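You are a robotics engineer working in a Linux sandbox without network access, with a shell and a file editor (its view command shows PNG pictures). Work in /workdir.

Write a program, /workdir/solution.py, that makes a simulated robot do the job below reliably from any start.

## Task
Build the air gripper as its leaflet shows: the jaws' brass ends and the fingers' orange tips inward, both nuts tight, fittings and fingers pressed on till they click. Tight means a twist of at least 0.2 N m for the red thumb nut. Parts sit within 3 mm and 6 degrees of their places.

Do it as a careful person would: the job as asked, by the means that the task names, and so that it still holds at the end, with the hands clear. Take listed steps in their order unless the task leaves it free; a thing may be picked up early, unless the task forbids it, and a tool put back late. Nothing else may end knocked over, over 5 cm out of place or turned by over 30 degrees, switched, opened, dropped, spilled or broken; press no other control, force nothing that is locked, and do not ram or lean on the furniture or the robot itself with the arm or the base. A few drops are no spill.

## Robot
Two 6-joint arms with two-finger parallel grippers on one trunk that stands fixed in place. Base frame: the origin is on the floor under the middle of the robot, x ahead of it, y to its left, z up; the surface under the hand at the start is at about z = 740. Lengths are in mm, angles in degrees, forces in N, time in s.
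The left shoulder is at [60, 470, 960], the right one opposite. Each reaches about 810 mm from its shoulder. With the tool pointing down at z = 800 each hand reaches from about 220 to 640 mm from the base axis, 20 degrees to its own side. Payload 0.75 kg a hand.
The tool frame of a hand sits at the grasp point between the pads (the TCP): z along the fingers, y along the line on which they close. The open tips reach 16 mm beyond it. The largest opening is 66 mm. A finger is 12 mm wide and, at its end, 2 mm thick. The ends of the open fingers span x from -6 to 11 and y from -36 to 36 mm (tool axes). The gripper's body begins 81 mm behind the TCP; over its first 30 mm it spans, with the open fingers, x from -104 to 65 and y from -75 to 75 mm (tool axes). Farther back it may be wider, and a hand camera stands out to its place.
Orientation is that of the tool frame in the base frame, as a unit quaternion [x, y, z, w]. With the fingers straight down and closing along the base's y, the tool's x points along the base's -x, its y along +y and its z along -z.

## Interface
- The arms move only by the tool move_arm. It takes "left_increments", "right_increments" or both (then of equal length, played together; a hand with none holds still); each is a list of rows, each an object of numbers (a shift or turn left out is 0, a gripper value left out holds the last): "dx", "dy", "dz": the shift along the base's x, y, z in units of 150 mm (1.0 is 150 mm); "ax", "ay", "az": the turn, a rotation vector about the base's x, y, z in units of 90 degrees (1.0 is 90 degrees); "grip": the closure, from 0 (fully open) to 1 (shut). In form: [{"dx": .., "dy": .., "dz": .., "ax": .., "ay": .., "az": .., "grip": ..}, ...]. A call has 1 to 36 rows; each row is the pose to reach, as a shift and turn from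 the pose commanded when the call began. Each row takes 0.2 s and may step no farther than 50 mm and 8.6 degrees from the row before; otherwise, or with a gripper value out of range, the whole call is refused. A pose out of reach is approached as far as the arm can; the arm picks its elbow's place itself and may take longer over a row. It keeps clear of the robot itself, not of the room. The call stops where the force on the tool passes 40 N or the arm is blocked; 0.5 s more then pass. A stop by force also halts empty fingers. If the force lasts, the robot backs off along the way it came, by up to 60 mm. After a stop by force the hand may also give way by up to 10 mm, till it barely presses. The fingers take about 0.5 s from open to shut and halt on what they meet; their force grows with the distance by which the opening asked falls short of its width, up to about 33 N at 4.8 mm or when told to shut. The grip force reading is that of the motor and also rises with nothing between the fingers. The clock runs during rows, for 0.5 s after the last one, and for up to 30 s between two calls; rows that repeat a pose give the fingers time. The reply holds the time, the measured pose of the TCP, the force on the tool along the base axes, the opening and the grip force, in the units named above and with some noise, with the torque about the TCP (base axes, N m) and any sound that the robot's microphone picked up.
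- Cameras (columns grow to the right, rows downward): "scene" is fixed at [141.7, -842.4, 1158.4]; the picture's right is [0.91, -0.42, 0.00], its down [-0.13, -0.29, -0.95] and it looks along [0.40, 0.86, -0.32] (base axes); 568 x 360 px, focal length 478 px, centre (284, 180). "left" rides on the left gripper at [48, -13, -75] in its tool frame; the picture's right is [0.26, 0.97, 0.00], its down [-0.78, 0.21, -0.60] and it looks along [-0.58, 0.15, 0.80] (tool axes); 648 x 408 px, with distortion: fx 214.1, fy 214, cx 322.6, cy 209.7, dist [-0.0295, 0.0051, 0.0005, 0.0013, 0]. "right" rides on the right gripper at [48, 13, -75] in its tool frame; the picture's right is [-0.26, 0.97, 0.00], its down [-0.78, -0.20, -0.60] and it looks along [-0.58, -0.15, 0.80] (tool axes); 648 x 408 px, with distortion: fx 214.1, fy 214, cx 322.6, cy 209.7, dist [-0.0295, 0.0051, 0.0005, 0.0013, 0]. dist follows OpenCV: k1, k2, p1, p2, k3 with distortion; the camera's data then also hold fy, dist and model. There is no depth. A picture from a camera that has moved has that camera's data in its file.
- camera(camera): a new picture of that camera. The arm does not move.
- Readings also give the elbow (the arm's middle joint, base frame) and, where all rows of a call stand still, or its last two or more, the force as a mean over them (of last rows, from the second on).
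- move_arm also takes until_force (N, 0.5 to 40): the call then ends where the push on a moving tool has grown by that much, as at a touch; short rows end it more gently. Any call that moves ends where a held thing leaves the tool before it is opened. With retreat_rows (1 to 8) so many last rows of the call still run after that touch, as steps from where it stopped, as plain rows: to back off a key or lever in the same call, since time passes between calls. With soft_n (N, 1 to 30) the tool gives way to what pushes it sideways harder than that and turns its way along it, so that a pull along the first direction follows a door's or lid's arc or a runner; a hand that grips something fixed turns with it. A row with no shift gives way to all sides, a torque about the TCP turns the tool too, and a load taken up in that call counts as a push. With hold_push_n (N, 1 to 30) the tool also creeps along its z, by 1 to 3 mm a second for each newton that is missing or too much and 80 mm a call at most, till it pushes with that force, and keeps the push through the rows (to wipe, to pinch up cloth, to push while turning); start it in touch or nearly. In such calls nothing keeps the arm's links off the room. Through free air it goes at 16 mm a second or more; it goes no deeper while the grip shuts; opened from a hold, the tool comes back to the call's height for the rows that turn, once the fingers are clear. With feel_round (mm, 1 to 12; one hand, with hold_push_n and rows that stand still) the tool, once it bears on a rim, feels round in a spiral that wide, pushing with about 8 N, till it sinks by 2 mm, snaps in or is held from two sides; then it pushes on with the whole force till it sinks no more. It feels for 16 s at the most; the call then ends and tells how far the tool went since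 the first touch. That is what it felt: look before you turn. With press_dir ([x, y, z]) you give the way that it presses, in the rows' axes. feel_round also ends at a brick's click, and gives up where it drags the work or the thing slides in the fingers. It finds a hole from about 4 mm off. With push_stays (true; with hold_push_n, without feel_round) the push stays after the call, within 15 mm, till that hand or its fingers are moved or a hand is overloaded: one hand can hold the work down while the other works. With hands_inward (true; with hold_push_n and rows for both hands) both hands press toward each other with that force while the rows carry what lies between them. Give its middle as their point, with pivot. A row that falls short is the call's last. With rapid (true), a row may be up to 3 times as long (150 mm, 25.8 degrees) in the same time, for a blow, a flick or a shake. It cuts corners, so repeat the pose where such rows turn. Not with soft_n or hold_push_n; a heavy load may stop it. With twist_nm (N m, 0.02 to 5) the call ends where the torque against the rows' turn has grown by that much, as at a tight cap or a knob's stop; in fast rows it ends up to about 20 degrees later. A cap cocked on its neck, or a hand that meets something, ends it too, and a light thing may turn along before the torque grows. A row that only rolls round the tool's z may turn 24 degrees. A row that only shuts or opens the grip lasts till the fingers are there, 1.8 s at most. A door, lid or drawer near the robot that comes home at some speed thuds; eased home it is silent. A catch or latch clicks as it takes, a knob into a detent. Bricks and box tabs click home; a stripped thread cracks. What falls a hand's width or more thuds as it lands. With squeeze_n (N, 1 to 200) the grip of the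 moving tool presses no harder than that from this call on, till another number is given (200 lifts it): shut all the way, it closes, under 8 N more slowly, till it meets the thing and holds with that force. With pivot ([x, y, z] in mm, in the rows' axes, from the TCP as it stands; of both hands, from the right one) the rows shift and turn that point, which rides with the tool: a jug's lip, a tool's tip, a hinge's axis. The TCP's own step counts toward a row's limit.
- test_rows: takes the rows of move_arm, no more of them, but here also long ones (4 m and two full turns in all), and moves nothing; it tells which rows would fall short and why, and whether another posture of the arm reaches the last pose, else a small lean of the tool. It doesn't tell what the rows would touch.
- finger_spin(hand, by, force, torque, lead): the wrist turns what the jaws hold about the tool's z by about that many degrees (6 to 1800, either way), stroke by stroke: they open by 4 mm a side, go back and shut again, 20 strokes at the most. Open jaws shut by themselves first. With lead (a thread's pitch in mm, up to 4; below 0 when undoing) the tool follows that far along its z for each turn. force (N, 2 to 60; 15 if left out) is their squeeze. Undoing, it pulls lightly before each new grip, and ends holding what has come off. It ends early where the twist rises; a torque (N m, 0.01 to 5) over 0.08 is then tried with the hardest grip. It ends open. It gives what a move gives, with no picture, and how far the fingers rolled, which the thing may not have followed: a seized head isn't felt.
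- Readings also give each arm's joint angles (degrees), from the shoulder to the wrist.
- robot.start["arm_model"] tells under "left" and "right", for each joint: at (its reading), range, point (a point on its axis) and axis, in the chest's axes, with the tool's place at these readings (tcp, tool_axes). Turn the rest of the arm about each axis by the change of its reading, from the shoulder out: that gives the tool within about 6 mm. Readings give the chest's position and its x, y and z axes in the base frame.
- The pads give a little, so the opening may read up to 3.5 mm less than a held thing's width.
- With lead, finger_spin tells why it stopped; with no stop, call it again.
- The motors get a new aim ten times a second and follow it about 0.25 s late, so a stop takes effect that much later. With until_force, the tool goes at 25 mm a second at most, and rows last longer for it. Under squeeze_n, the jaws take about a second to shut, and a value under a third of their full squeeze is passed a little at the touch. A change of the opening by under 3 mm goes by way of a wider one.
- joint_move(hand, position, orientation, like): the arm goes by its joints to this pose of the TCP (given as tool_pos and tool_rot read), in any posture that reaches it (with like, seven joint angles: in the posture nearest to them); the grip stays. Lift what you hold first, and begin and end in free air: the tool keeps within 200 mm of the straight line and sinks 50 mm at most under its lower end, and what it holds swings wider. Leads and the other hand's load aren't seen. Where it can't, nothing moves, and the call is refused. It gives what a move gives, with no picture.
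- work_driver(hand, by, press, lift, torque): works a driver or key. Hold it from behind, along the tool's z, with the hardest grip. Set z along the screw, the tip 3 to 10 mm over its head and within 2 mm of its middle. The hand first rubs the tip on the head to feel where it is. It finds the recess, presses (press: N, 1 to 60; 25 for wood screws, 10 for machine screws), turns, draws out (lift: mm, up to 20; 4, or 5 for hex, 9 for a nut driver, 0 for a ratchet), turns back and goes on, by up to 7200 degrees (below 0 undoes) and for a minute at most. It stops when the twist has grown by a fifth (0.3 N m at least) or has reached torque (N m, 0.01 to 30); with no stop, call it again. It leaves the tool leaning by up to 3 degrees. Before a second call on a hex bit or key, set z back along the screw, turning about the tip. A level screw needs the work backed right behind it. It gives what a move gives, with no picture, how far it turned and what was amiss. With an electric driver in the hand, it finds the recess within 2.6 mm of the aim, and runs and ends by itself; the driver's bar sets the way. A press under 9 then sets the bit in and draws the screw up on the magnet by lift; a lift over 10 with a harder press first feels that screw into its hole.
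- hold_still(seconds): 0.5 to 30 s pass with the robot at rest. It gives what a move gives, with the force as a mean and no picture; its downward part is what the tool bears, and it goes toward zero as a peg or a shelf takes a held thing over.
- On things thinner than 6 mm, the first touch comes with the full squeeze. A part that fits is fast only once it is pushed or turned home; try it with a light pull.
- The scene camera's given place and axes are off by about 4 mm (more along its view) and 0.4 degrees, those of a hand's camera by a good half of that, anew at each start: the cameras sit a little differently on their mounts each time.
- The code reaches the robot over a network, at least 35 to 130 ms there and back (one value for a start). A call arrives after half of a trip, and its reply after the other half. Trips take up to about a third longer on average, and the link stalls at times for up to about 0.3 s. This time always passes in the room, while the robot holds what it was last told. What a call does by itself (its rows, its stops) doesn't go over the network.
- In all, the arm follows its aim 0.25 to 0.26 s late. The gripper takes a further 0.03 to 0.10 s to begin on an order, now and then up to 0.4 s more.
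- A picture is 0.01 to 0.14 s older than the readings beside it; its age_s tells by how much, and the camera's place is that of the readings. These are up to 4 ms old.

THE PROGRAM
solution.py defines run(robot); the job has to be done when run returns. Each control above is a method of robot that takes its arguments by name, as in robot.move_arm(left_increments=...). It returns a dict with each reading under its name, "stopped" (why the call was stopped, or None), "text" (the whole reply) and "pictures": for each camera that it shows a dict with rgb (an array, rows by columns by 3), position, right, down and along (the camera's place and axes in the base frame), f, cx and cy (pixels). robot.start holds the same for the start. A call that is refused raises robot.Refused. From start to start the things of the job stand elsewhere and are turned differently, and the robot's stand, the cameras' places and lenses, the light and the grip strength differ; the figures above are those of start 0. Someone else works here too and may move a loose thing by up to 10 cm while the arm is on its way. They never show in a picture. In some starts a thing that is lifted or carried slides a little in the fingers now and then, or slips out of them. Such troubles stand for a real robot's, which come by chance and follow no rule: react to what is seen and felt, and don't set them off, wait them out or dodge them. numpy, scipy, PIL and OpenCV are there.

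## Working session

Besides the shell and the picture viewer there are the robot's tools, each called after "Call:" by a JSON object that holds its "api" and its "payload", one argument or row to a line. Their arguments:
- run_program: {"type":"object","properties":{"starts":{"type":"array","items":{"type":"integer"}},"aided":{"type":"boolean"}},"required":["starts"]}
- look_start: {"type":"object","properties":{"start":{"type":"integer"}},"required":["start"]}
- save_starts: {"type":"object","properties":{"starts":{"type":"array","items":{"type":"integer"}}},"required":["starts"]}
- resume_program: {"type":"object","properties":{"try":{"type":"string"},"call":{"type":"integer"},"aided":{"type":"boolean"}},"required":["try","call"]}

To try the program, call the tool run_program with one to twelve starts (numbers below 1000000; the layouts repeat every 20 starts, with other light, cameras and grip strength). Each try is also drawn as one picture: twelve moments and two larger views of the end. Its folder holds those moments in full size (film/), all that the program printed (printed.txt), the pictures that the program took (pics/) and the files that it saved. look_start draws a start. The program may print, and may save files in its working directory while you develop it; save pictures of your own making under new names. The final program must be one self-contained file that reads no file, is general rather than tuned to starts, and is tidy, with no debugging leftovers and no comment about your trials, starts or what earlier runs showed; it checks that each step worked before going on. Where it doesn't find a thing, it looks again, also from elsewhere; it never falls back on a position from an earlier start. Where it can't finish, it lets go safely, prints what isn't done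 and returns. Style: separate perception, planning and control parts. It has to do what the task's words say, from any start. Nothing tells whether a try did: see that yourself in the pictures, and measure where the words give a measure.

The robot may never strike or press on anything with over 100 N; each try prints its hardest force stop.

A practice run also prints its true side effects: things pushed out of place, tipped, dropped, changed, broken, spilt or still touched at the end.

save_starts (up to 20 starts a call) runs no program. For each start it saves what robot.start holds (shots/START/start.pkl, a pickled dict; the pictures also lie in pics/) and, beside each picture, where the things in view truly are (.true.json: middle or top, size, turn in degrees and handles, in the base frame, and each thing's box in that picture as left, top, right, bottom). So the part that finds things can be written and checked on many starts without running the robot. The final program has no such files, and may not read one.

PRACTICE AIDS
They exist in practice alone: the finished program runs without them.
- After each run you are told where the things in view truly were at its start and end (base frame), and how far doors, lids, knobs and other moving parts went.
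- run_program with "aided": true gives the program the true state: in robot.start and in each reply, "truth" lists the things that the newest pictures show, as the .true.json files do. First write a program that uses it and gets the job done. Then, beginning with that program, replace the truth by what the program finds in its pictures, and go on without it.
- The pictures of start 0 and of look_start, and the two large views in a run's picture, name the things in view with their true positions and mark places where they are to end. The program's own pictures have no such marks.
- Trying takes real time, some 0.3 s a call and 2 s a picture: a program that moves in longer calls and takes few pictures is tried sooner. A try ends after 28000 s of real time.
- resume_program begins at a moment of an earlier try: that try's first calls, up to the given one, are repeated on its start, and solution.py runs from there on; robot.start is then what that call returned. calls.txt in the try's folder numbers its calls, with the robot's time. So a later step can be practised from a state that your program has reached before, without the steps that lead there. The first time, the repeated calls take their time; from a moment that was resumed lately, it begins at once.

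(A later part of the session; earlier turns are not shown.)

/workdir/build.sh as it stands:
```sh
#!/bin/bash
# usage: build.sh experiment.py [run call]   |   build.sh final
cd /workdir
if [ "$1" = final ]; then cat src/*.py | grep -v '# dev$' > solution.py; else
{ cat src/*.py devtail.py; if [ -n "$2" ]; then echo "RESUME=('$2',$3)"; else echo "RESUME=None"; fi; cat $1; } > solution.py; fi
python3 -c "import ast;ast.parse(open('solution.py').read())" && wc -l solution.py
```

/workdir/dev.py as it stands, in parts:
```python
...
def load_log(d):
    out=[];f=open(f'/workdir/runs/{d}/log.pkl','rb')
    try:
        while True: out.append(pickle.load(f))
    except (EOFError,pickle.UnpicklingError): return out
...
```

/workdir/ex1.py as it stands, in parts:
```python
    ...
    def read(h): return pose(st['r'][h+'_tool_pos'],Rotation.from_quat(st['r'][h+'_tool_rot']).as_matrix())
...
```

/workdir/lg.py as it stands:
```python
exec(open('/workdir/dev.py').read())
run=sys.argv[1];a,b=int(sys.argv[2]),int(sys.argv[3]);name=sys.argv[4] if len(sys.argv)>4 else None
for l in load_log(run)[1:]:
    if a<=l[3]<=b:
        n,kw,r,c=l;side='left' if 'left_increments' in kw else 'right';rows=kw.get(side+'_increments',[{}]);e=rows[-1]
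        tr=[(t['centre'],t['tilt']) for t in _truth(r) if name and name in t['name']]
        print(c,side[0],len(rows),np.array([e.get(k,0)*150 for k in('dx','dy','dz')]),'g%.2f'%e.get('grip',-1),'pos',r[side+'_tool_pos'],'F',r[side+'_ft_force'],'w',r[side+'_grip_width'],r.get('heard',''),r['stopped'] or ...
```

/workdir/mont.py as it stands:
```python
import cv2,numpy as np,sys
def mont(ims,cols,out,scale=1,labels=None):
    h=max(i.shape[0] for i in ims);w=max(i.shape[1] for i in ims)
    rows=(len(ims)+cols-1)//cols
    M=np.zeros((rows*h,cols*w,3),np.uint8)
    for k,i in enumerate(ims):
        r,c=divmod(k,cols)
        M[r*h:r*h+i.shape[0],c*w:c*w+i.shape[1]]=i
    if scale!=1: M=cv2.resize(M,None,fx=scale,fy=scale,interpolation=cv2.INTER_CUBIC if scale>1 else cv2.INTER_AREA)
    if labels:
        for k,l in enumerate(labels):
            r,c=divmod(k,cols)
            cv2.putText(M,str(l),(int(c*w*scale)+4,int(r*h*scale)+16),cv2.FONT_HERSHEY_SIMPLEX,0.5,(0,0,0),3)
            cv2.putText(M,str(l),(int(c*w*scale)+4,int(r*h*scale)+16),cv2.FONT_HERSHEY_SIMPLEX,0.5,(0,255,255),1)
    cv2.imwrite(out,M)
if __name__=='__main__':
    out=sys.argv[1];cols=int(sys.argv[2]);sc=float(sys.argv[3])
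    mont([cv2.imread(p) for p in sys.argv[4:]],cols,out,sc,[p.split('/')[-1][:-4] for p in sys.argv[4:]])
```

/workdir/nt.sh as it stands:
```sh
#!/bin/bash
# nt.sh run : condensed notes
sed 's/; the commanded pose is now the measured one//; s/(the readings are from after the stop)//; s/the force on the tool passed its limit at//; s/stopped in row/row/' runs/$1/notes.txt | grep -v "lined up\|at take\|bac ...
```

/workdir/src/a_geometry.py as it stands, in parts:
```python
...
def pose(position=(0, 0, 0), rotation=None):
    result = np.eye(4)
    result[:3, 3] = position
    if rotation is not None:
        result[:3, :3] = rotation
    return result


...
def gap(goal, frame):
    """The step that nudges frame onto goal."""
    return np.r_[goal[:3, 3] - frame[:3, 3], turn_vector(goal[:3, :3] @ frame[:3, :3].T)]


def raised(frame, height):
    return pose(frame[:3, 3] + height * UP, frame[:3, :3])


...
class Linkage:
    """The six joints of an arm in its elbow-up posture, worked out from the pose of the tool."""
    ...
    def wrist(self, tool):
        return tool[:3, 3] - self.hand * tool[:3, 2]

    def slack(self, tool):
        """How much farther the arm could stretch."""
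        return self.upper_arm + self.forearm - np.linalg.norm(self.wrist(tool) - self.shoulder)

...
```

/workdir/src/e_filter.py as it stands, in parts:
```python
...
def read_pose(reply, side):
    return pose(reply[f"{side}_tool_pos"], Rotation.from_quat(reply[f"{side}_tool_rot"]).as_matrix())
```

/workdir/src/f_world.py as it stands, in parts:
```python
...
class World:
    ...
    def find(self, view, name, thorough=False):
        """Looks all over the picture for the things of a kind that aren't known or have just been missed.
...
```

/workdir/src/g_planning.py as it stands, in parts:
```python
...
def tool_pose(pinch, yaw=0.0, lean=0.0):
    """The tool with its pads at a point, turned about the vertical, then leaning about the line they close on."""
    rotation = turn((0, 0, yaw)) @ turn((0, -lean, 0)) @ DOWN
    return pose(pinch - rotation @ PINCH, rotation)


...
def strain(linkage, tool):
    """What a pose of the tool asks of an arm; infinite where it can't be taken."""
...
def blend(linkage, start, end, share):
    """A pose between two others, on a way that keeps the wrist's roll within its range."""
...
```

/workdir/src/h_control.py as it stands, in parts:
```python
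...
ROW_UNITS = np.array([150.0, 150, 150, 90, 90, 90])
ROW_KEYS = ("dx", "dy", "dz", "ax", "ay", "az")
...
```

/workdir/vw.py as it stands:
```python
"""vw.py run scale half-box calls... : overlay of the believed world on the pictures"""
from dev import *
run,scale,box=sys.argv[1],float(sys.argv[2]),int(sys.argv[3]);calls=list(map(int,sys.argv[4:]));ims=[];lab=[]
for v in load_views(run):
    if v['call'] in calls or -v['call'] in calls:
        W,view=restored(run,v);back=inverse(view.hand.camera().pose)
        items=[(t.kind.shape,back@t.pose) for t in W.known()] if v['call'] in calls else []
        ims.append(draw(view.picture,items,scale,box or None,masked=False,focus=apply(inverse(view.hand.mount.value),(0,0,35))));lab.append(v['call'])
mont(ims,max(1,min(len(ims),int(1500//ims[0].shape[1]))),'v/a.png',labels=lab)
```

```bash
cd /workdir && cat dev.py | head -70; python3 vw.py 016_start24 4 60 43 54 66 167; cat src/b_shapes.py
```

```text
import pickle,glob,sys,os,json,time,itertools
import numpy as np,cv2
from mont import mont
np.set_printoptions(precision=2,suppress=True,linewidth=170)
for _f in sorted(glob.glob('/workdir/src/*.py')):
    exec(compile(open(_f).read(),_f,'exec'),globals())
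def draw(pic,items,scale=2,box=None,masked=True,focus=None):
    """items: (shape, pose in camera frame)"""
    im=np.clip(255*(np.clip(pic.rgb,0,None)/255.)**0.8,0,255).astype(np.uint8)[:,:,::-1].copy()
    if masked: im[pic.free==0]=(im[pic.free==0]*0.7+np.array([40,0,0])).astype(np.uint8)
    E=[Edges(pic,s,T,[o for j,o in enumerate(items) if j!=i],most=3000) for i,(s,T) in enumerate(items)]
    if box is None: box=(0,0,*pic.size)
    if isinstance(box,(int,float)):
        c=pic.project(focus) if focus is not None else pic.size/2
        c=np.clip(c,box,pic.size-box).astype(int); box=(c[0]-box,c[1]-box,c[0]+box,c[1]+box)
    x0,y0,x1,y1=[int(b) for b in box]
    im=cv2.resize(im[y0:y1,x0:x1],None,fx=scale,fy=scale,interpolation=cv2.INTER_CUBIC)
    for e in E:
        if not len(e): continue
        off,sc=pic.edge_peaks(e,1.5); m=(sc*np.exp(-.5*(off/.6)**2)).max(0)
        for p,q in zip(e.pixel,m):
            cv2.circle(im,(int((p[0]-x0+.5)*scale*16-8),int((p[1]-y0+.5)*scale*16-8)),12,(0,255,0) if q>.3 else (255,0,255),-1,cv2.LINE_AA,4)
    return im
def show(world,view,scale=1,box=None,focus=None):
    back=inverse(view.hand.camera().pose)
    f=apply(back@focus.pose,focus.kind.middle) if focus is not None else None
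    return draw(view.picture,[(t.kind.shape,back@t.pose) for t in world.known()],scale,box,focus=f)
NAMES={'gripper piston':'piston','jaw guide':'guide','blue cover plate':'cover','sliding jaw':'jaw','yellow sensor':'sensor','gripper finger':'finger','air fitting':'fitting','red thumb nut':'nut','kit board':'board'}
def truth_poses(things):
    out=[]
    for t in things:
        n=NAMES.get(t['name'])
        if n:
            T=upright(*t['centre'][:2],t['foot_top_z'][0],t['yaw']+90)
            out.append((n,T@pose((0,-{'jaw':3,'finger':5.7}.get(n,0),0))))
    return out
def truth_of(s):
    th={}
    for f in glob.glob(f'/workdir/shots/{s%20}/pics/*.true.json'):
        for t in json.load(open(f))['things']: th[(t['name'],tuple(t['centre']))]=t
    return truth_poses(th.values())
def versus(thing,truth):
    c=[T for n,T in truth if n==thing.kind.name]
    if not c: return np.r_[thing.pose[:3,3],yaw_of(thing.pose)]
    T=min(c,key=lambda T:np.linalg.norm(T[:3,3]-thing.pose[:3,3]))
    return np.r_[thing.pose[:3,3]-T[:3,3],0 if thing.kind.round else wrap(yaw_of(thing.pose)-yaw_of(T),360/len(thing.kind.turns))]
def load_log(d):
    out=[];f=open(f'/workdir/runs/{d}/log.pkl','rb')
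    try:
        while True: out.append(pickle.load(f))
    except (EOFError,pickle.UnpicklingError): return out
exec(open('/workdir/devtail.py').read())
np.set_printoptions(precision=1,suppress=True,linewidth=170)
def load_views(d):
    out=[];f=open(f'/workdir/runs/{d}/views.pkl','rb')
    try:
        while True: out.append(pickle.load(f))
    except (EOFError,pickle.UnpicklingError): return out
def start_of(d): return pickle.load(open(f'/workdir/runs/{d}/log.pkl','rb'))[2]
def restored(d,v):
    W=World(start_of(d));_load_world(W,v['world']);view=View(v['shot'],W.hands[v['side']]);view.mask_fingers();return W,view
def wrap(angle, period=360.0):
    return (angle + period / 2) % period - period / 2


# ======================================================================================
# Perception: shapes
# ======================================================================================

STUFFS = ("any", "mat", "grey", "black", "steel", "bright", "blue", "red", "orange", "gold", "dim")
EDGE_SPACING = 2.0


def rectangle(x0, x1, y0, y1):
    return np.array([(x0, y0), (x1, y0), (x1, y1), (x0, y1)], float)


def circle(radius, x=0.0, y=0.0, corners=24):
    angles = np.arange(corners) * 2 * np.pi / corners
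    radius = radius * 2 / (1 + np.cos(np.pi / corners))
    return np.c_[x + radius * np.cos(angles), y + radius * np.sin(angles)]


def at_height(outline, z):
    return np.c_[outline, np.full(len(outline), float(z))]


class Shape:
    """A rigid thing made of convex solids and flat markings, with sample points on its edges.

    An edge sample has two faces, each with a normal, a direction into the face and a stuff.
    """

    def __init__(self):
        self.solids = []
        self.rows = []
        self.table = None

    def add_edge(self, start, end, first, second, smooth=False):
        """first and second are (normal, a point inside the face, stuff)."""
        length = np.linalg.norm(end - start)
        count = max(1, int(round(length / EDGE_SPACING)))
        tangent = (end - start) / length
        faces = []
        for normal, inside, stuff in (first, second):
            inward = inside - start
            faces += [*normal, *unit(inward - (inward @ tangent) * tangent), STUFFS.index(stuff)]
        for k in range(count):
            point = start + (k + 0.5) / count * (end - start)
            self.rows.append([*point, *tangent, length / count, smooth, *faces])
        self.table = None

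    def solid(self, lower, upper, side, top=None, edges=("upper", "side", "lower"), rounded=False):
        """The convex solid between two anticlockwise outlines in space. A rounded top shows only as an outline."""
        count = len(lower)
        caps = {"lower": (-UP, lower.mean(0), side), "upper": (UP, upper.mean(0), top or side)}
        walls = []
        for k in range(count):
            quad = np.array([lower[k], lower[(k + 1) % count], upper[(k + 1) % count], upper[k]])
            walls.append((unit(np.cross(quad[2] - quad[0], quad[3] - quad[1])), quad.mean(0), side))
        for k in range(count):
            for name, outline in (("lower", lower), ("upper", upper)):
                if name in edges:
                    self.add_edge(outline[k], outline[(k + 1) % count], caps[name], walls[k], rounded and name == "upper")
            if "side" in edges:
                self.add_edge(lower[k], upper[k], walls[k - 1], walls[k], smooth=count > 8)
        planes = np.array([[*normal, normal @ point] for normal, point, _ in [*walls, *caps.values()]])
        self.solids.append((planes, np.r_[lower, upper]))
        return self

    def prism(self, outline, z0, z1, side, top=None, **options):
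        return self.solid(at_height(outline, z0), at_height(outline, z1), side, top, **options)

    def mark(self, outline, z, inside, outside):
        """The rim of a hole or a patch on a face that looks up."""
        points = at_height(outline, z)
        middle = points.mean(0)
        for start, end in zip(points, np.roll(points, -1, 0)):
            self.add_edge(start, end, (UP, middle, inside), (UP, start + end - middle, outside))
        return self

    def include(self, other, place, edges=True):
        """Adds another shape at a pose; without edges it only hides what is behind it."""
        rotation = place[:3, :3]
        for planes, corners in other.solids:
            normals = planes[:, :3] @ rotation.T
            self.solids.append((np.c_[normals, planes[:, 3] + normals @ place[:3, 3]], apply(place, corners)))
        if edges:
            rows = np.array(other.rows)
            for first in (0, 3, 8, 11, 15, 18):
                rows[:, first:first + 3] = rows[:, first:first + 3] @ rotation.T
            rows[:, :3] += place[:3, 3]
            self.rows += rows.tolist()
            self.table = None
        return self

    def corners(self):
        return np.concatenate([corners for _, corners in self.solids])

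    def hides(self, points, eye):
        """Which of the points lie behind a solid when seen from the eye."""
        rays = eye - points
        starts = points + 0.25 * unit(rays)
        hidden = np.zeros(len(points), bool)
        for planes, _ in self.solids:
            outside = starts @ planes[:, :3].T - planes[:, 3] + 0.03
            slope = rays @ planes[:, :3].T
            with np.errstate(divide="ignore", invalid="ignore"):
                crossing = -outside / slope
            enter = np.where(slope < 0, crossing, 0).max(1).clip(0)
            leave = np.where(slope >= 0, crossing, 1).min(1)
            hidden |= enter < leave
        return hidden

    def facing(self, eye):
        """Edge samples that show from the eye: index, direction into the near face and the two stuffs.

        The second stuff is negative where it is the background, which should differ from the first.
        """
        if self.table is None:
            self.table = np.array(self.rows)
        table = self.table
        rays = unit(eye - table[:, :3])
        first, second = (rays * table[:, 8:11]).sum(1), (rays * table[:, 15:18]).sum(1)
        smooth = table[:, 7] > 0
        shown = np.where(smooth, first * second < 0, np.maximum(first, second) > 0.08)
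        index = np.flatnonzero(shown)
        index = index[~self.hides(table[index, :3], eye)]
        swap = (second > first)[index]
        near = np.where(swap[:, None], table[index, 15:22], table[index, 8:15])
        far = np.where(swap, table[index, 14], table[index, 21])
        outline = np.minimum(first, second)[index] < 0.08
        across = unit(np.cross(table[index, 3:6], rays[index]))
        inward = np.where(smooth[index, None], -table[index, 8:11] - table[index, 15:18], near[:, 3:6])
        sign = (across * inward).sum(1)
        stuff = near[:, 6].astype(int)
        return index, across * np.sign(sign)[:, None], stuff, np.where(outline, -stuff, far).astype(int)
```

View /workdir/v/a.png

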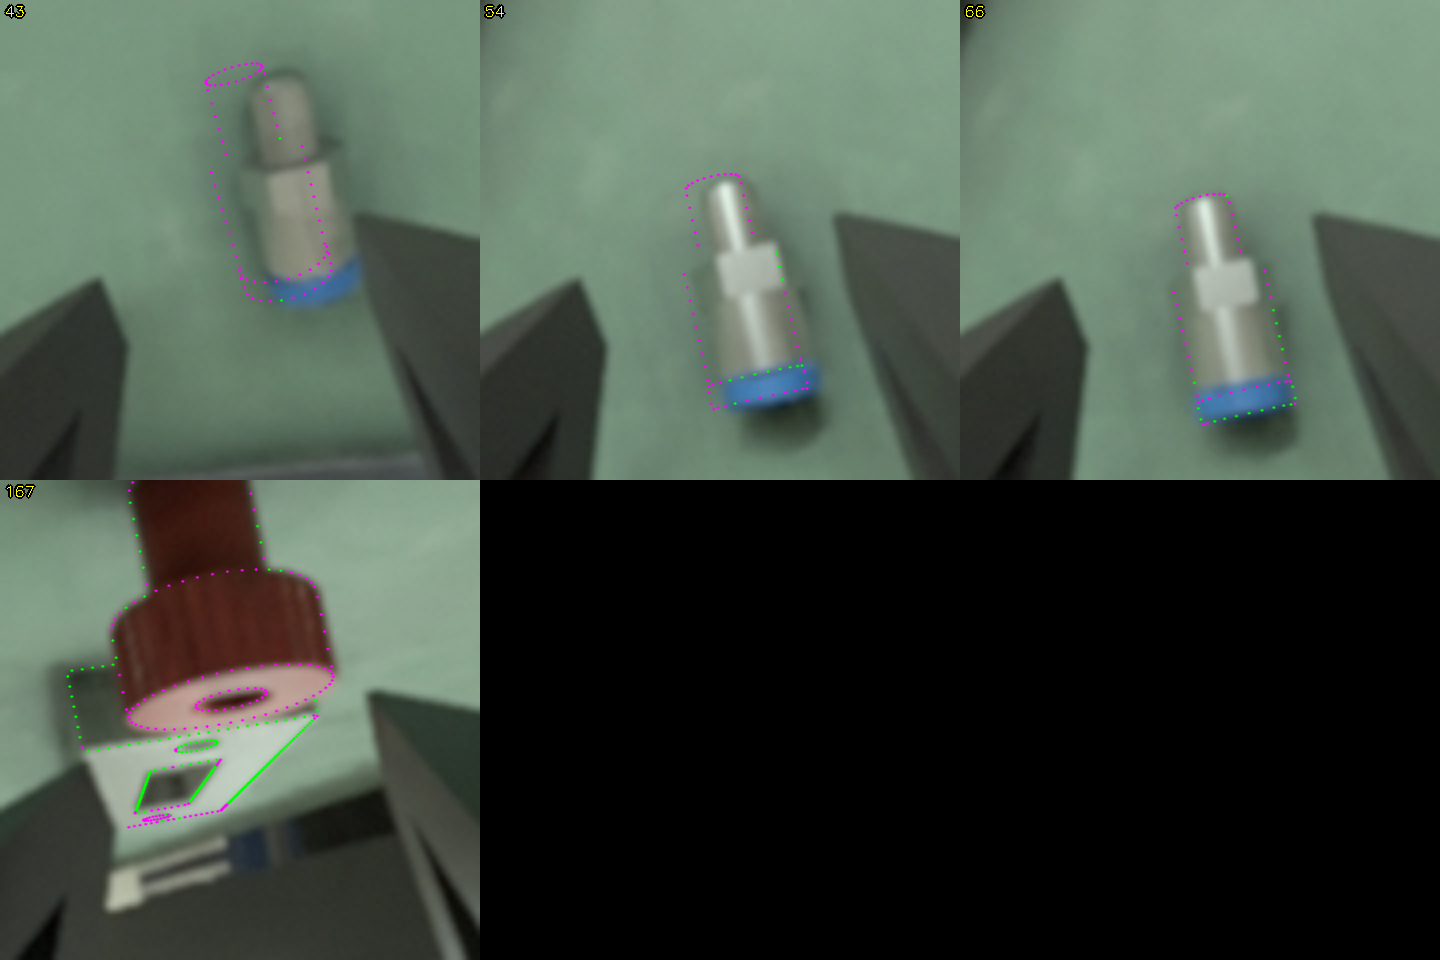

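```bash
cd /workdir && ./nt.sh 016_start33 | cut -c1-170 | sed -n 1,75p; python3 lg.py 016_start33 62 68 finger | cut -c1-260;  python3 lg.py 016_start33 74 78 finger | cut -c1-260
```

```text
[10 29s]    ?? NEW PLACE locating dowel [592.0, -537.0, 761.0] yaw -90.0 tilt 0 [744.0, 778.0]
[10 29s] NAMES ['piston', 'finger', 'cover', 'nut']
[10 29s] DROP piston
[13 38s]    sight piston 0.46  est-true [0.7 5.2 0.5] z 756 yaw 105 tilt 0/0
[16 43s] closed 10.7 28.1 [ 0.   1.9 -4.8  0.3  0.2  0. ]
[18 45s]    !! move_arm row 1 (left hand): the held thing left the tool
[18 45s] SETBACK row 1 (left hand): the held thing left the tool
[18 45s] LOST piston [490.   97.4 778. ]
[22 51s] FOUND piston True 0.51 [489.5  98.7 756. ] 0 0
[22 51s] PLAN piston left lean 5  yaw 135 (array([310., -60.]), 0) 7
[24 57s]    sight piston 0.41  est-true [0.4 4.9 0.4] z 756 yaw 101 tilt 0/0
[27 63s] closed 10.7 27.5 [ 1.2  0.4  2.5  0.4 -0.1  0.1]
[30 68s]    sight piston(held) 0.47  est-true [-0.2  3.   0.1] z 752 yaw 86 tilt 0/2
[30 68s] in hand [-1.5  0.5 -2.7 -0.8 -0.6  0. ]
[31 71s] down, off [-2.   0.4 -0.7  0.5 -0.2 -0.4] [-7.1 14.1  4.6]
[34 74s]    sight piston 0.51  est-true [0.1 4.1 0.3] z 740 yaw 85 tilt 0/0
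[34 74s] DROP finger
[37 83s]    sight finger 0.55  est-true [-1.   5.5 -0.1] z 740 yaw 117 tilt 0/0
[40 87s] closed 29.6 27.9 [-0.5  0.2 -2.  -0.5  0.3  0.4]
[44 96s]    ?? NEW PLACE gripper finger [262.0, -184.0, 749.0] yaw -91.0 tilt 90 [740.0, 759.0]
[44 96s] LOST finger [ 322.3 -238.5  817.6]
[48 100s] FOUND finger True 0.47 [ 288.1 -187.2  750.1] 107 90
[48 100s] PLAN finger right lean -55  yaw 180 (array([ 294.9, -212.8]), 0) 71
[50 115s]    sight finger MISS  est-true [0.4 3.2 0.8] z 740 yaw -91 tilt 90/90
[50 115s] LOST finger [ 288.1 -187.1  750.1]
[50 115s] SETBACK the finger isn't where it was
[54 124s] FOUND finger True 0.55 [ 288.1 -186.7  750. ] 53 90
[54 124s] PLAN finger right lean -45  yaw 180 (array([ 294.9, -212.8]), 0) 75
[56 136s]    sight finger MISS  est-true [0.3 3.3 1.2] z 740 yaw -91 tilt 90/90
[56 136s] LOST finger [ 288.1 -186.7  750.1]
[56 136s] SETBACK the finger isn't where it was
[60 146s] FOUND finger True 0.56 [ 288.2 -186.7  750.1] 36 90
[60 146s] PLAN finger right lean 50  yaw 0 (array([ 287.2, -214.9]), 0) 77
[63 162s]    sight finger 0.43  est-true [0.1 3.1 1.3] z 740 yaw -91 tilt 90/89
[66 166s] closed 0.2 22.1 [ -1.   -0.  -69.5   1.5  -0.9   0.2]
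[66 166s] SETBACK the fingers don't hold the part
[66 166s] LOST finger [ 287.9 -189.2  750.2]
[71 176s] FOUND finger True 0.56 [ 288.  -186.8  750.5] 34 90
[71 176s] PLAN finger right lean 60  yaw -1 (array([ 294.9, -207.2]), 0) 78
[74 192s]    sight finger 0.42  est-true [0.  3.1 2. ] z 740 yaw -91 tilt 90/89
[77 195s] closed 0.0 21.1 [  1.5   1.7 -43.7   2.1  -0.6   0.2]
[77 195s] SETBACK the fingers don't hold the part
[77 195s] LOST finger [ 287.8 -191.   750.9]
[82 205s] FOUND finger True 0.56 [ 287.9 -186.9  750.8] 47 90
[82 205s] PLAN finger right lean -55  yaw 179 (array([ 294.9, -212.8]), 0) 95
[84 217s]    sight finger MISS  est-true [0.1 3.  2. ] z 740 yaw -91 tilt 90/90
[84 217s] LOST finger [ 287.9 -187.   750.8]
[84 217s] SETBACK the finger isn't where it was
[87 222s]    sight finger MISS  est-true [0.1 3.  2. ] z 740 yaw -91 tilt 90/90
[87 222s] DROP cover
[89 230s]    sight cover 0.54  est-true [0.7 3.9 0.4] z 752 yaw -92 tilt 0/0
[92 235s] closed 47.0 27.8 [ 1.6  0.3 -0.5 -0.1 -0.1  0.3]
[96 244s]    ?? NEW PLACE blue cover plate [453.0, -393.0, 749.0] yaw 179.0 tilt 6 [740.0, 758.0]
[96 244s] LOST cover [ 460.6 -416.3  806.5]
[102 252s] FOUND cover True 0.39 [ 450.5 -389.6  751.9] -91 0
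[104 257s] FOUND finger True 0.55 [ 287.9 -186.9  750.2] 41 89
[104 257s] PLAN cover right lean 0  yaw 180 (array([ 460., -380.]), 0) 9
[106 269s]    sight cover 0.32  est-true [0.7 4.  5.2] z 740 yaw 179 tilt 6/0
[109 274s] closed 47.4 27.7 [ 1.9 -1.1  0.6 -0.4 -0.   0. ]
[112 278s]    sight cover(held) 0.45  est-true [0.8 4.1 1.3] z 742 yaw 179 tilt 6/5
[112 278s] in hand [-2.5  0.   3.3  1.9 -4.6  0.2]
[113 281s] down, off [-2.3 -1.  -6.  -0.4  0.5 -0.1] [-11.   -1.8  19.5]
[116 283s]    sight cover MISS  est-true [ 1.5  4.1 -7.5] z 740 yaw 179 tilt 6/0
[116 283s] DROP nut
[118 290s]    sight nut 0.46  est-true [-0.9  3.8  0.6] z 756 yaw 105 tilt 0/0
[121 294s] closed 24.1 28.2 [-0.6  0.  -0.2  0.1  0.2 -0. ]
[125 302s]    ?? NEW PLACE red thumb nut [417.0, -291.0, 753.0] yaw 74.0 tilt 180 [740.0, 767.0]
[125 302s] LOST nut [ 487.6 -323.6  807. ]
[129 307s] FOUND nut True 0.41 [ 417.9 -285.6  767.2] 178 179
[129 307s] PLAN nut right lean 140  yaw 163 (array([ 471.6, -296.7]), 90) 70
[130 340s]    ?? NEW PLACE jaw guide [314.0, -303.0, 748.0] yaw -104.0 tilt 0 [740.0, 756.0]
[131 340s] FOUND guide True 0.5 [ 313.5 -298.1  740. ] -14 0
[131 340s]    sight nut 0.42  est-true [0.7 5.4 1. ] z 740 yaw 74 tilt 180/179
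[134 346s] closed 25.0 28.2 [ 0.8 -0.5  1.  -0.4 -0.1  0.1]
[138 356s]    sight nut(held) 0.34  est-true [ 1.9  6.1 -0.5] z 750 yaw -120 tilt 88/89
62 r 10 [ -3.8   8.1 -59. ] g0.30 pos [238.8, -166.5, 835.1] F [-0.6, 2.8, 2.6] w 45.9   [([630.0, -187.0, 766.0], 0), ([262.0, -184.0, 749.0], 90)]
64 r 10 [ -5.1  -3.1 -57.1] g0.30 pos [238.7, -166.7, 834.8] F [0.3, 1.0, 2.9] w 45.9   [([630.0, -187.0, 766.0], 0), ([262.0, -184.0, 749.0], 90)]
65 r 19 [ -4.5   6.  -71.6] g0.30 pos [238.7, -166.9, 834.7] F [0.4, 1.1, 3.7] w 45.9   [([630.0, -187.0, 766.0], 0), ([262.0, -184.0, 749.0], 90)]
66 r 1 [0. 0. 0.] g1.00 pos [238.1, -166.5, 833.5] F [-0.5, 2.7, 2.8] w 0.2   [([630.0, -187.0, 766.0], 0), ([262.0, -184.0, 749.0], 90)]
67 r 1 [0. 0. 0.] g0.42 pos [238.0, -166.7, 833.3] F [-0.4, 1.9, 1.3] w 37.9   [([630.0, -187.0, 766.0], 0), ([262.0, -184.0, 749.0], 90)]
68 r 5 [ 1.1  0.2 36.5] g0.42 pos [238.0, -171.7, 861.4] F [0.2, -0.6, -5.5] w 37.9   [([630.0, -187.0, 766.0], 0), ([262.0, -184.0, 749.0], 90)]
75 r 5 [ -1.    1.2 -29.2] g0.30 pos [239.6, -171.3, 809.9] F [0.2, 2.0, 3.5] w 45.9   [([630.0, -187.0, 766.0], 0), ([262.0, -184.0, 749.0], 90)]
76 r 12 [ -2.7   2.3 -46.3] g0.30 pos [239.6, -171.4, 809.7] F [-0.3, 1.7, 3.8] w 45.9   [([630.0, -187.0, 766.0], 0), ([262.0, -184.0, 749.0], 90)]
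77 r 1 [0. 0. 0.] g1.00 pos [238.2, -171.7, 808.3] F [-0.3, -2.1, 1.6] w 0.0   [([630.0, -187.0, 766.0], 0), ([262.0, -184.0, 749.0], 90)]
78 r 1 [0. 0. 0.] g0.42 pos [238.0, -172.0, 808.1] F [0.6, -0.9, 2.2] w 38.0   [([630.0, -187.0, 766.0], 0), ([262.0, -184.0, 749.0], 90)]
```

```bash
cd /workdir && ./nt.sh 016_start32 | cut -c1-170 | sed -n '/^\[7[0-9] /,/^\[12[6-9] /p'; python3 lg.py 016_start32 119 125 jaw | cut -c1-260; python3 lg.py 016_start32 84 99 jaw | cut -c1-260
```

```text
[71 186s]    sight jaw 0.59  est-true [-2.9 -3.5  0.2] z 740 yaw -61 tilt 0/0
[74 191s] closed 11.0 22.4 [ 2.6  1.3  0.9 -0.   0.1 -0.1]
[78 199s]    ?? NEW PLACE sliding jaw [222.0, -335.0, 752.0] yaw 48.0 tilt 102 [736.0, 768.0]
[78 199s] LOST jaw [ 290.  -361.2  815.9]
[82 204s] FOUND jaw True 0.65 [ 229.4 -326.   750.4] -43 100
[82 204s] PLAN jaw right lean -100  yaw -133 (array([ 303.4, -327.8]), 96) 13
[84 236s]    sight jaw 0.54  est-true [-2.9 -2.2 -0.9] z 736 yaw 48 tilt 102/100
[87 241s] closed 0.0 17.4 [ -0.5  -0.1 -38.3   0.1   0.1   0.4]
[87 241s] SETBACK the fingers don't hold the part
[87 241s] LOST jaw [ 230.3 -326.3  750.8]
[91 248s] FOUND jaw True 0.39 [ 230.6 -326.4  750.6] -43 101
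[91 248s] PLAN jaw right lean -110  yaw -133 (array([ 303.4, -317.8]), 96) 18
[93 280s]    sight jaw 0.55  est-true [-2.5 -2.4 -0.6] z 736 yaw 48 tilt 102/101
[96 286s] closed 13.9 22.4 [-0.5  1.1 -3.2 -0.2  0.3 -0.3]
[98 290s]    ?? NEW PLACE sliding jaw [262.0, -352.0, 748.0] yaw 148.0 tilt 96 [738.0, 757.0]
[98 290s]    !! move_arm row 7 (right hand): the held thing left the tool
[98 290s] SETBACK in deliver row 7 (right hand): the held thing left the tool
[98 290s] SETBACK the fingers don't hold the part
[98 290s] LOST jaw [ 245.2 -323.2  830.4]
[102 296s] FOUND jaw True 0.6 [ 265.  -340.4  748.7] 51 94
[102 296s] PLAN jaw right lean 90  yaw 58 (array([ 284.9, -324.7]), 93) 39
[104 331s]    sight jaw 0.60  est-true [-2.7 -2.8 -0.3] z 738 yaw 148 tilt 96/95
[107 336s] closed 11.1 21.5 [ 0.5  0.4 -6.3 -0.2  0.1  0. ]
[111 346s]    sight jaw(held) 0.60  est-true [-2.9 -2.4  0.1] z 751 yaw -30 tilt 92/94
[111 346s] in hand [-0.3  0.1  6.7 -0.2 -0.6  0.2]
[112 348s] down, off [-0.5  0.3  0.8  0.  -0.1  0.1] [1.6 1.1 9.4]
[114 352s] PLAN jaw right lean 60  yaw -120 (array([ 287.4, -311.5]), 0) 82
[116 356s]    sight jaw 0.77  est-true [-2.2 -2.4 -0.6] z 738 yaw -30 tilt 96/93
[119 361s] closed 11.4 22.0 [-1.4 -1.1 -0.6 -0.2  0.7 -0.3]
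[122 370s]    sight jaw(held) 0.60  est-true [-2.5 -2.9  0.1] z 772 yaw -150 tilt 2/2
[122 370s] in hand [ 2.5  0.1  0.9 -0.2  0.3 -0. ]
[123 372s] down, off [ -0.3  -0.8 -33.2   1.6   0.2  -0.1] [-2.2 -3.4  3.9]
[124 373s]    ?? NEW PLACE sliding jaw [293.0, -305.0, 755.0] yaw -150.0 tilt 0 [740.0, 771.0]
[126 375s]    sight jaw 0.60  est-true [-2.5 -3.5  0.3] z 740 yaw -150 tilt 0/0
119 r 1 [0. 0. 0.] g1.00 pos [301.1, -295.0, 755.3] F [-1.5, -1.4, 1.9] w 11.4   [([364.0, -237.0, 748.0], 0), ([442.0, -248.0, 755.0], 0), ([292.0, -309.0, 748.0], 96)]
120 r 4 [-0.9  1.2 29.4] g1.00 pos [299.6, -295.4, 776.9] F [4.4, 3.6, -7.0] w 11.4   [([364.0, -237.0, 748.0], 0), ([442.0, -248.0, 755.0], 0), ([290.0, -309.0, 769.0], 96)]
121 r 33 [-17.1  -7.   -1.6] g1.00 pos [282.8, -302.3, 803.1] F [-0.9, -4.3, 4.3] w 11.4   [([364.0, -237.0, 748.0], 0), ([442.0, -248.0, 755.0], 0), ([293.0, -306.0, 788.0], 2)]
123 r 12 [  0.   -1.5 -35.3] g1.00 pos [282.9, -302.0, 802.9] F [-2.2, -3.4, 3.9] w 11.4   [([364.0, -237.0, 748.0], 0), ([442.0, -248.0, 755.0], 0), ([293.0, -306.0, 787.0], 2)]
124 r 1 [0. 0. 0.] g0.70 pos [283.1, -301.8, 802.8] F [-1.0, -3.3, 1.0] w 20.2   [([364.0, -237.0, 748.0], 0), ([442.0, -248.0, 755.0], 0), ([293.0, -305.0, 755.0], 0)]
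125 r 4 [-1.4 -1.  27.6] g0.70 pos [282.2, -301.7, 823.6] F [1.9, 3.6, -6.7] w 20.2   [([364.0, -237.0, 748.0], 0), ([442.0, -248.0, 755.0], 0), ([293.0, -305.0, 755.0], 0)]
85 r 7 [ -0.2   1.8 -37.3] g0.58 pos [220.1, -337.1, 797.7] F [1.2, 0.5, 5.0] w 27.6   [([364.0, -237.0, 748.0], 0), ([442.0, -248.0, 755.0], 0), ([222.0, -335.0, 752.0], 102)]
86 r 10 [ -1.   -0.3 -37.8] g0.58 pos [220.0, -337.2, 797.6] F [0.1, 0.3, 3.9] w 27.6   [([364.0, -237.0, 748.0], 0), ([442.0, -248.0, 755.0], 0), ([222.0, -335.0, 752.0], 102)]
87 r 1 [0. 0. 0.] g1.00 pos [219.8, -336.9, 797.4] F [0.2, -0.8, 4.5] w 0.0   [([364.0, -237.0, 748.0], 0), ([442.0, -248.0, 755.0], 0), ([222.0, -335.0, 752.0], 102)]
88 r 1 [0. 0. 0.] g0.70 pos [219.6, -336.9, 797.3] F [-0.3, -0.4, -1.3] w 20.3   [([364.0, -237.0, 748.0], 0), ([442.0, -248.0, 755.0], 0), ([222.0, -335.0, 752.0], 102)]
89 r 5 [ 4.5  5.1 33.4] g0.70 pos [220.2, -336.2, 826.6] F [0.1, 0.0, -6.1] w 20.3   [([364.0, -237.0, 748.0], 0), ([442.0, -248.0, 755.0], 0), ([222.0, -335.0, 752.0], 102)]
90 r 12 [-35.1   7.4   8.7] g0.00 pos [189.7, -324.5, 839.7] F [0.6, 0.7, 4.0] w 65.9   [([364.0, -237.0, 748.0], 0), ([442.0, -248.0, 755.0], 0), ([222.0, -335.0, 752.0], 102)]
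92 r 13 [ 31.9 -13.1 -44.5] g0.58 pos [222.1, -337.2, 812.7] F [1.1, 1.4, 3.7] w 28.1   [([364.0, -237.0, 748.0], 0), ([442.0, -248.0, 755.0], 0), ([222.0, -335.0, 752.0], 102)]
94 r 5 [ -2.    2.2 -26.4] g0.58 pos [219.7, -334.6, 786.5] F [1.1, 1.1, 3.9] w 28.1   [([364.0, -237.0, 748.0], 0), ([442.0, -248.0, 755.0], 0), ([222.0, -335.0, 752.0], 102)]
95 r 7 [  1.4  -1.5 -27.7] g0.58 pos [220.9, -336.4, 762.2] F [0.6, 1.1, 4.1] w 28.1   [([364.0, -237.0, 748.0], 0), ([442.0, -248.0, 755.0], 0), ([222.0, -335.0, 752.0], 102)]
96 r 1 [0. 0. 0.] g1.00 pos [221.3, -336.6, 761.8] F [1.4, 1.5, 5.7] w 13.9   [([364.0, -237.0, 748.0], 0), ([442.0, -248.0, 755.0], 0), ([223.0, -335.0, 752.0], 102)]
97 r 4 [ 5.8  5.6 26.8] g1.00 pos [222.2, -334.1, 783.4] F [-0.1, 0.3, -7.5] w 13.9   [([364.0, -237.0, 748.0], 0), ([442.0, -248.0, 755.0], 0), ([224.0, -333.0, 774.0], 103)]
98 r 20 [ 63.9  21.3 -13. ] g1.00 pos [232.8, -330.3, 840.1] F [5.2, 3.5, -2.6] w 0.1  stopped in row 7 (right hand): the held thing left the tool; the commanded pose is now the measured one [([364.0, -237.0, 748.0], 0), ([442.0, -248.0, 755.0], 0), ([262.0, -
99 r 1 [0. 0. 0.] g0.70 pos [232.4, -331.3, 840.6] F [-1.9, -1.1, 2.0] w 20.0   [([364.0, -237.0, 748.0], 0), ([442.0, -248.0, 755.0], 0), ([262.0, -352.0, 748.0], 96)]
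```

```bash
cd /workdir && cat > t19.py <<'E'
from dev import *
for run,calls in (('016_start33',(62,64,75,76)),('016_start32',(85,86,121,123))):
    L=load_log(run); st=L[0][2]; lk=Linkage(st,'right')
    if run.endswith('33'): print(st['arm_model']['right']); 
    for l in L[1:]:
        if l[3] in calls:
            r=l[2];T=read_pose(r,'right')
            print(run,l[3],'tcp',T[:3,3],'wrist',lk.wrist(T),'z',T[:3,2].round(2),'x',T[:3,0].round(2),'joints',r['right_joint angles'],'elbow',r['right_elbow'],'slack',round(lk.slack(T)))
            if l[3] in(62,85): print(r['text'][:1500])
E
python3 t19.py
```

```text
{'at': [51.64, 14.58, 0.0, 75.7, -0.05, 90.63, 51.38], 'range': [[-175.0, 175.0], [-104.0, 70.0], [0.0, 0.0], [2.0, 178.0], [-175.0, 175.0], [-105.0, 126.0], [-175.0, 175.0]], 'point': [[60.0, -470.0, -48.0], [60.0, -470.0, 0.0], [60.0, -470.0, 0.0], [142.6, -365.6, 275.4], [266.7, -208.8, 274.4], [328.8, -130.4, 273.9], [327.8, -131.7, 169.2]], 'axis': [[0.0, 0.0, 1.0], [-0.7841, 0.6206, 0.0], [0.0, 0.0, 0.0], [-0.7841, 0.6206, 0.0], [0.6206, 0.7841, -0.0049], [-0.7841, 0.6206, -0.001], [-0.0091, -0.0131, -0.9999]], 'slides': [False, False, False, False, False, False, False], 'tcp': [327.1, -133.0, 74.2], 'tool_axes': [[-1.0, -0.0036, 0.0084], [-0.0037, 0.9999, -0.013], [-0.0083, -0.0131, -0.9999]]}
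016_start33 62 tcp [ 238.8 -166.5  835.1] wrist [ 105.8 -169.   984.1] z [ 0.7  0.  -0.8] x [0.7 0.1 0.7] joints [81.4, 15.5, 0.0, 130.7, -64.0, 47.0, -56.0] elbow [80.3, -334.5, 1231.6] slack 300
time: 162.5
left_tool_pos: [273.0, 292.2, 1002.4]
left_tool_rot: [-0.015, 1.0, 0.0, 0.003]
left_ft_force: [0.5, 0.2, -0.8]
left_torque: [0.03, -0.02, -0.02]
left_grip_width: 19.7
left_grasp_force: 0.2
left_joint angles: [40.0, -14.3, 0.0, 116.5, -0.2, 77.6, 41.6]
left_elbow: [47.7, 481.6, 1265.8]
right_tool_pos: [238.8, -166.5, 835.1]
right_tool_rot: [0.932, 0.07, 0.356, 0.02]
right_ft_force: [-0.6, 2.8, 2.6]
right_torque: [-0.14, -0.1, -0.19]
right_grip_width: 45.9
right_grasp_force: 0.1
right_joint angles: [81.4, 15.5, 0.0, 130.7, -64.0, 47.0, -56.0]
right_elbow: [80.3, -334.5, 1231.6]
right hand out of reach, approached as far as the arm can: row 5 (row 5: the arm would meet the robot's body; short by 16.0 mm and 0.0 degrees)
right joints allow a turn about the tool's z of: [40.0, -20.0]
chest position: [-0.1, 0.0, 960.1]
chest axes: [[1.0, 0.0, 0.0], [0.0, 1.0, 0.0], [0.0, 0.0, 1.0]]
016_start33 64 tcp [ 238.7 -166.7  834.8] wrist [ 105.6 -169.2  983.7] z [ 0.7  0.  -0.8] x [0.7 0.1 0.7] joints [81.4, 15.5, 0.0, 130.8, -64.1, 47.0, -56.0] elbow [80.3, -334.5, 1231.6] slack 301
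016_start33 75 tcp [ 239.6 -171.3  809.9] wrist [ 133.5 -168.9  979.1] z [ 0.5 -0.  -0.8] x [0.8 0.1 0.5] joints [76.3, 17.0, 0.0, 129.6, -54.4, 39.6, -67.5] elbow [92.5, -327.8, 1225.0] slack 295
016_start33 76 tcp [ 239.6 -171.4  809.7] wrist [ 133.5 -169.   978.9] z [ 0.5 -0.  -0.8] x [0.8 0.1 0.5] joints [76.3, 17.0, 0.0, 129.6, -54.4, 39.6, -67.5] elbow [92.5, -327.8, 1225.0] slack 295
016_start32 85 tcp [ 220.1 -337.1  797.7] wrist [ 217.5 -339.1  997.4] z [ 0.  0. -1.] x [-0.7 -0.7 -0. ] joints [39.7, 0.1, 0.0, 151.0, 0.0, 28.1, -6.9] elbow [104.8, -432.3, 1259.8] slack 397
time: 239.2
left_tool_pos: [281.2, 304.4, 996.5]
left_tool_rot: [-0.005, 1.0, 0.009, 0.019]
left_ft_force: [-0.2, 0.1, -0.9]
left_torque: [-0.05, 0.01, 0.02]
left_grip_width: 66.0
left_grasp_force: 0.1
left_joint angles: [38.4, -14.9, 0.0, 118.2, -2.2, 75.6, 39.5]
left_elbow: [46.6, 483.0, 1265.8]
right_tool_pos: [220.1, -337.1, 797.7]
right_tool_rot: [-0.395, 0.919, 0.002, 0.008]
right_ft_force: [1.2, 0.5, 5.0]
right_torque: [-0.19, 0.15, 0.07]
right_grip_width: 27.6
right_grasp_force: 0.1
right_joint angles: [39.7, 0.1, 0.0, 151.0, 0.0, 28.1, -6.9]
right_elbow: [104.8, -432.3, 1259.8]
right hand out of reach, approached as far as the arm can: row 6 (row 6: the arm would meet the robot's body; short by 7.0 mm and 0.0 degrees)
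right joints allow a turn about the tool's z of: [90.0, 0.0]
chest position: [-0.4, 0.1, 960.0]
chest axes: [[1.0, 0.0, 0.0], [0.0, 1.0, 0.0], [0.0, 0.0, 1.0]]
016_start32 86 tcp [ 220.  -337.2  797.6] wrist [ 217.4 -339.2  997.3] z [ 0.  0. -1.] x [-0.7 -0.7 -0. ] joints [39.7, 0.1, 0.0, 151.0, 0.0, 28.1, -6.9] elbow [104.8, -432.3, 1259.8] slack 398
016_start32 121 tcp [ 282.8 -302.3  803.1] wrist [ 198.5 -149.5  900.2] z [ 0.4 -0.8 -0.5] x [-0.2  0.4 -0.9] joints [66.7, 35.0, 0.0, 119.7, -45.0, 77.8, 158.7] elbow [147.6, -266.6, 1170.3] slack 252
016_start32 123 tcp [ 282.9 -302.   802.9] wrist [ 198.2 -149.5  900.1] z [ 0.4 -0.8 -0.5] x [-0.2  0.4 -0.9] joints [66.7, 35.1, 0.0, 119.7, -45.0, 77.7, 158.7] elbow [147.9, -266.9, 1169.8] slack 252
```

View /workdir/start0/pics/000_scene.png

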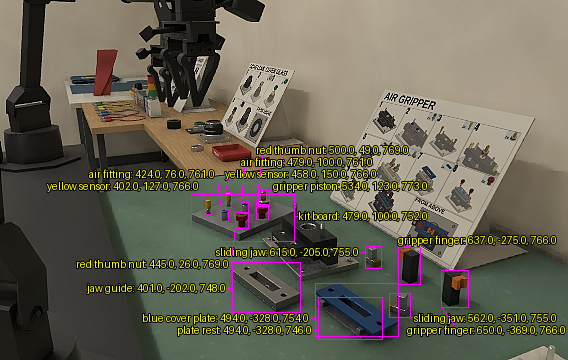

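```bash
cd /workdir && cat > t19.py <<'E'
from dev import *
import collections
for run in sorted(os.listdir('runs'))[-15:]:
    try: L=load_log(run)
    except Exception as e: continue
    for l in L[1:]:
        r=l[2]
        for line in r['text'].split('\n'):
            if 'out of reach' in line:
                s=line.split()[0];T=read_pose(r,s)
                print(run,l[3],T[:3,3].round(),line[line.find(':')+1:][:150])
E
python3 t19.py | cut -c1-230 | tail -50; python3 - <<'E'
import pickle
exec(open('/workdir/dev.py').read())
L=load_log('016_start32')
print([k for k in L[5][2].keys()])
for l in L[1:]:
    if l[3]==123: print({k:v for k,v in l[2].items() if k not in('pictures','truth','text')})
E
```

```text
016_start24 176 [300. -90. 829.]  row 3 (row 3: joint 2 at its end (1 is at the shoulder); short by 7.0 mm and 3.0 degrees)
016_start24 177 [299. -90. 827.]  row 1 (row 1: joint 2 at its end (1 is at the shoulder); short by 8.0 mm and 0.0 degrees)
016_start32 83 [ 219. -339.  824.]  row 8 (row 8: the arm would meet the robot's body; short by 10.0 mm and 2.0 degrees)
016_start32 85 [ 220. -337.  798.]  row 6 (row 6: the arm would meet the robot's body; short by 7.0 mm and 0.0 degrees)
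016_start32 86 [ 220. -337.  798.]  row 2 (row 2: the arm would meet the robot's body; short by 7.0 mm and 0.0 degrees)
016_start32 92 [ 222. -337.  813.]  row 11 (row 11: the arm would meet the robot's body; short by 6.0 mm and 0.0 degrees)
016_start32 106 [ 252. -361.  766.]  row 5 (row 5: the arm would meet the robot's body; short by 6.0 mm and 0.0 degrees)
016_start32 121 [ 283. -302.  803.]  row 31 (row 31: the arm would meet the robot's body; short by 8.0 mm and 0.0 degrees)
016_start32 123 [ 283. -302.  803.]  row 2 (row 2: the arm would meet the robot's body; short by 6.0 mm and 0.0 degrees)
016_start33 49 [ 245. -167.  818.]  row 16 (row 16: the arm would meet the robot's body; short by 6.0 mm and 0.0 degrees)
016_start33 55 [ 240. -164.  831.]  row 16 (row 16: the arm would meet the robot's body; short by 8.0 mm and 0.0 degrees)
016_start33 62 [ 239. -166.  835.]  row 5 (row 5: the arm would meet the robot's body; short by 16.0 mm and 0.0 degrees)
016_start33 64 [ 239. -167.  835.]  row 1 (row 1: the arm would meet the robot's body; short by 8.0 mm and 0.0 degrees)
016_start33 65 [ 239. -167.  835.]  row 1 (row 1: the arm would meet the robot's body; short by 3.0 mm and 0.0 degrees)
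016_start33 73 [ 240. -171.  811.]  row 7 (row 7: the arm would meet the robot's body; short by 7.0 mm and 0.0 degrees)
016_start33 75 [ 240. -171.  810.]  row 1 (row 1: the arm would meet the robot's body; short by 5.0 mm and 0.0 degrees)
016_start33 76 [ 240. -171.  810.]  row 1 (row 1: the arm would meet the robot's body; short by 5.0 mm and 0.0 degrees)
016_start33 83 [ 244. -169.  816.]  row 14 (row 14: the arm would meet the robot's body; short by 4.0 mm and 0.0 degrees)
['stopped', 'text', 'time', 'left_tool_pos', 'left_tool_rot', 'left_ft_force', 'left_torque', 'left_grip_width', 'left_grasp_force', 'left_joint angles', 'left_elbow', 'right_tool_pos', 'right_tool_rot', 'right_ft_force', 'right_torque', 'right_grip_width', 'right_grasp_force', 'right_joint angles', 'right_elbow', "right joints allow a turn about the tool's z of", 'chest position', 'chest axes', 'truth', 'pictures']
{'stopped': None, 'time': 371.6, 'left_tool_pos': [281.2, 304.4, 996.5], 'left_tool_rot': [-0.005, 1.0, 0.009, 0.019], 'left_ft_force': [-0.2, 0.1, 1.1], 'left_torque': [-0.01, -0.01, -0.02], 'left_grip_width': 66.0, 'left_grasp_force': 0.1, 'left_joint angles': [38.4, -14.9, 0.0, 118.2, -2.2, 75.6, 39.4], 'left_elbow': [46.6, 483.0, 1265.8], 'right_tool_pos': [282.9, -302.0, 802.9], 'right_tool_rot': [0.43, 0.747, -0.261, 0.434], 'right_ft_force': [-2.2, -3.4, 3.9], 'right_torque': [-0.22, 0.0, -0.14], 'right_grip_width': 11.4, 'right_grasp_force': 22.1, 'right_joint angles': [66.7, 35.1, 0.0, 119.7, -45.0, 77.7, 158.7], 'right_elbow': [147.9, -266.9, 1169.8], 'right hand out of reach, approached as far as the arm can': "row 2 (row 2: the arm would meet the robot's body; short by 6.0 mm and 0.0 degrees)", "right joints allow a turn about the tool's z of": [0.0, -130.0], 'chest position':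 [-0.4, 0.1, 960.0], 'chest axes': [[1.0, 0.0, 0.0], [0.0, 1.0, 0.0], [0.0, 0.0, 1.0]]}
```

```bash
cd /workdir && cat > exb.py <<'E'
def _experiment(job, plan):
    rng = np.random.default_rng(0); out = []
    R = _TAP.robot
    for k in range(700):
        side = 'right' if k % 4 else 'left'
        hand = job.world.hands[side]
        while True:
            x = rng.uniform(170, 380); y = rng.uniform(-430, 120) * (1 if side == 'right' else -1)
            T = tool_pose((x, y, 745), rng.uniform(-180, 180), rng.uniform(-62, 62) * (rng.random() < 0.8))
            if np.isfinite(strain(hand.linkage, T)) and np.isfinite(strain(hand.linkage, raised(T, 100))): break
        top = pose(T[:3, 3] + (60, 0, 200), T[:3, :3])
        tools = [blend(hand.linkage, hand.read, top, s) for s in (0.25, 0.5, 0.75)] + [top] + [raised(T, h) for h in np.arange(150, -1, -5.0)]
        rows = [dict(zip(ROW_KEYS, (gap(t, hand.read) / ROW_UNITS).tolist())) for t in tools]
        try: r = R.test_rows(**{side + '_increments': rows}); txt = r['text']
        except R.Refused as e: txt = 'REFUSED ' + str(e)
        out.append((side, T, txt))
        if k < 6: print(side, T[:3, 3], txt[:600])
    _pickle.dump(out, open('body.pkl', 'wb'))
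E
./build.sh exb.py
```

```text
2305 solution.py
```

Call:
{"api": "run_program", "payload": {
  "starts": [24],
  "aided": true
}}

```text
start 24: the program ran to its end; ended at 83 s after 700 calls; force stops 0; side effects: none; picture: runs/017_start24/film.png
truly, at the start (base frame, mm): gripper piston middle [453.0, 67.0, 773.0], turned 128.0 degrees; jaw guide middle [348.0, -252.0, 748.0], turned -66.0 degrees; blue cover plate middle [543.0, -308.0, 754.0], turned -99.0 degrees; sliding jaw middle [613.0, -234.0, 755.0], turned 91.0 degrees; yellow sensor middle [324.0, 36.0, 766.0], turned 128.0 degrees; sliding jaw middle [619.0, -288.0, 755.0], turned -112.0 degrees; yellow sensor middle [372.0, 73.0, 766.0], turned 128.0 degrees; gripper finger middle [666.0, -157.0, 766.0], turned -105.0 degrees; air fitting middle [358.0, -7.0, 761.0], turned 128.0 degrees; red thumb nut middle [392.0, -50.0, 769.0], turned 128.0 degrees; gripper finger middle [619.0, -392.0, 766.0], turned 117.0 degrees; air fitting middle [406.0, 30.0, 761.0], turned 128.0 degrees; red thumb nut middle [439.0, -13.0, 769.0], turned 128.0 degrees; kit board middle [406.0, 30.0, 752.0], turned -52.0 degrees; plate rest middle [543.0, -308.0, 746.0], turned -99.0 degrees; steel shaft middle [480.0, -531.0, 760.0], turned -90.0 degrees
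truly, at the end (base frame, mm): gripper piston middle [453.0, 67.0, 773.0], turned 128.0 degrees; jaw guide middle [348.0, -252.0, 748.0], turned -66.0 degrees; blue cover plate middle [543.0, -308.0, 754.0], turned -99.0 degrees; sliding jaw middle [613.0, -234.0, 755.0], turned 91.0 degrees; yellow sensor middle [324.0, 36.0, 766.0], turned 128.0 degrees; sliding jaw middle [619.0, -288.0, 755.0], turned -112.0 degrees; yellow sensor middle [372.0, 73.0, 766.0], turned 128.0 degrees; gripper finger middle [666.0, -157.0, 766.0], turned -105.0 degrees; air fitting middle [358.0, -7.0, 761.0], turned 128.0 degrees; red thumb nut middle [392.0, -50.0, 769.0], turned 128.0 degrees; gripper finger middle [619.0, -392.0, 766.0], turned 117.0 degrees; air fitting middle [406.0, 30.0, 761.0], turned 128.0 degrees; red thumb nut middle [439.0, -13.0, 769.0], turned 128.0 degrees; kit board middle [406.0, 30.0, 752.0], turned -52.0 degrees; plate rest middle [543.0, -308.0, 746.0], turned -99.0 degrees; steel shaft middle [480.0, -531.0, 760.0], turned -90.0 degrees
left [301.2 280.9 758. ] every row is in reach
right [362.  -93.7 758. ] every row is in reach
right [ 333.6 -418.8  749.6] every row is in reach
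right [214.5  46.8 755.7] right hand would fall short: row 4, 5, 6, 7, 8, 9, 10, 11, 12, 13, 14, 15, 16, 17, 18, 19, 20, 21, 22, 23, 24, 25, 26, 27, 28, 29, 30, 31, 32, 33, 34, 35 (row 4: the arm is stretched; short by 54.0 mm and 6.0 degrees; another posture of the arm reaches the last pose)
left [175.2 360.3 758.2] left hand would fall short: row 16, 17, 18, 19, 20, 21, 22, 23, 24, 25, 26, 27, 28, 29, 30, 31, 32, 33, 34, 35 (row 16: the arm would meet the robot's body; short by 7.0 mm and 0.0 degrees; no clear posture reaches the last pose from here)
right [ 242.  -168.5  754.9] every row is in reach
```

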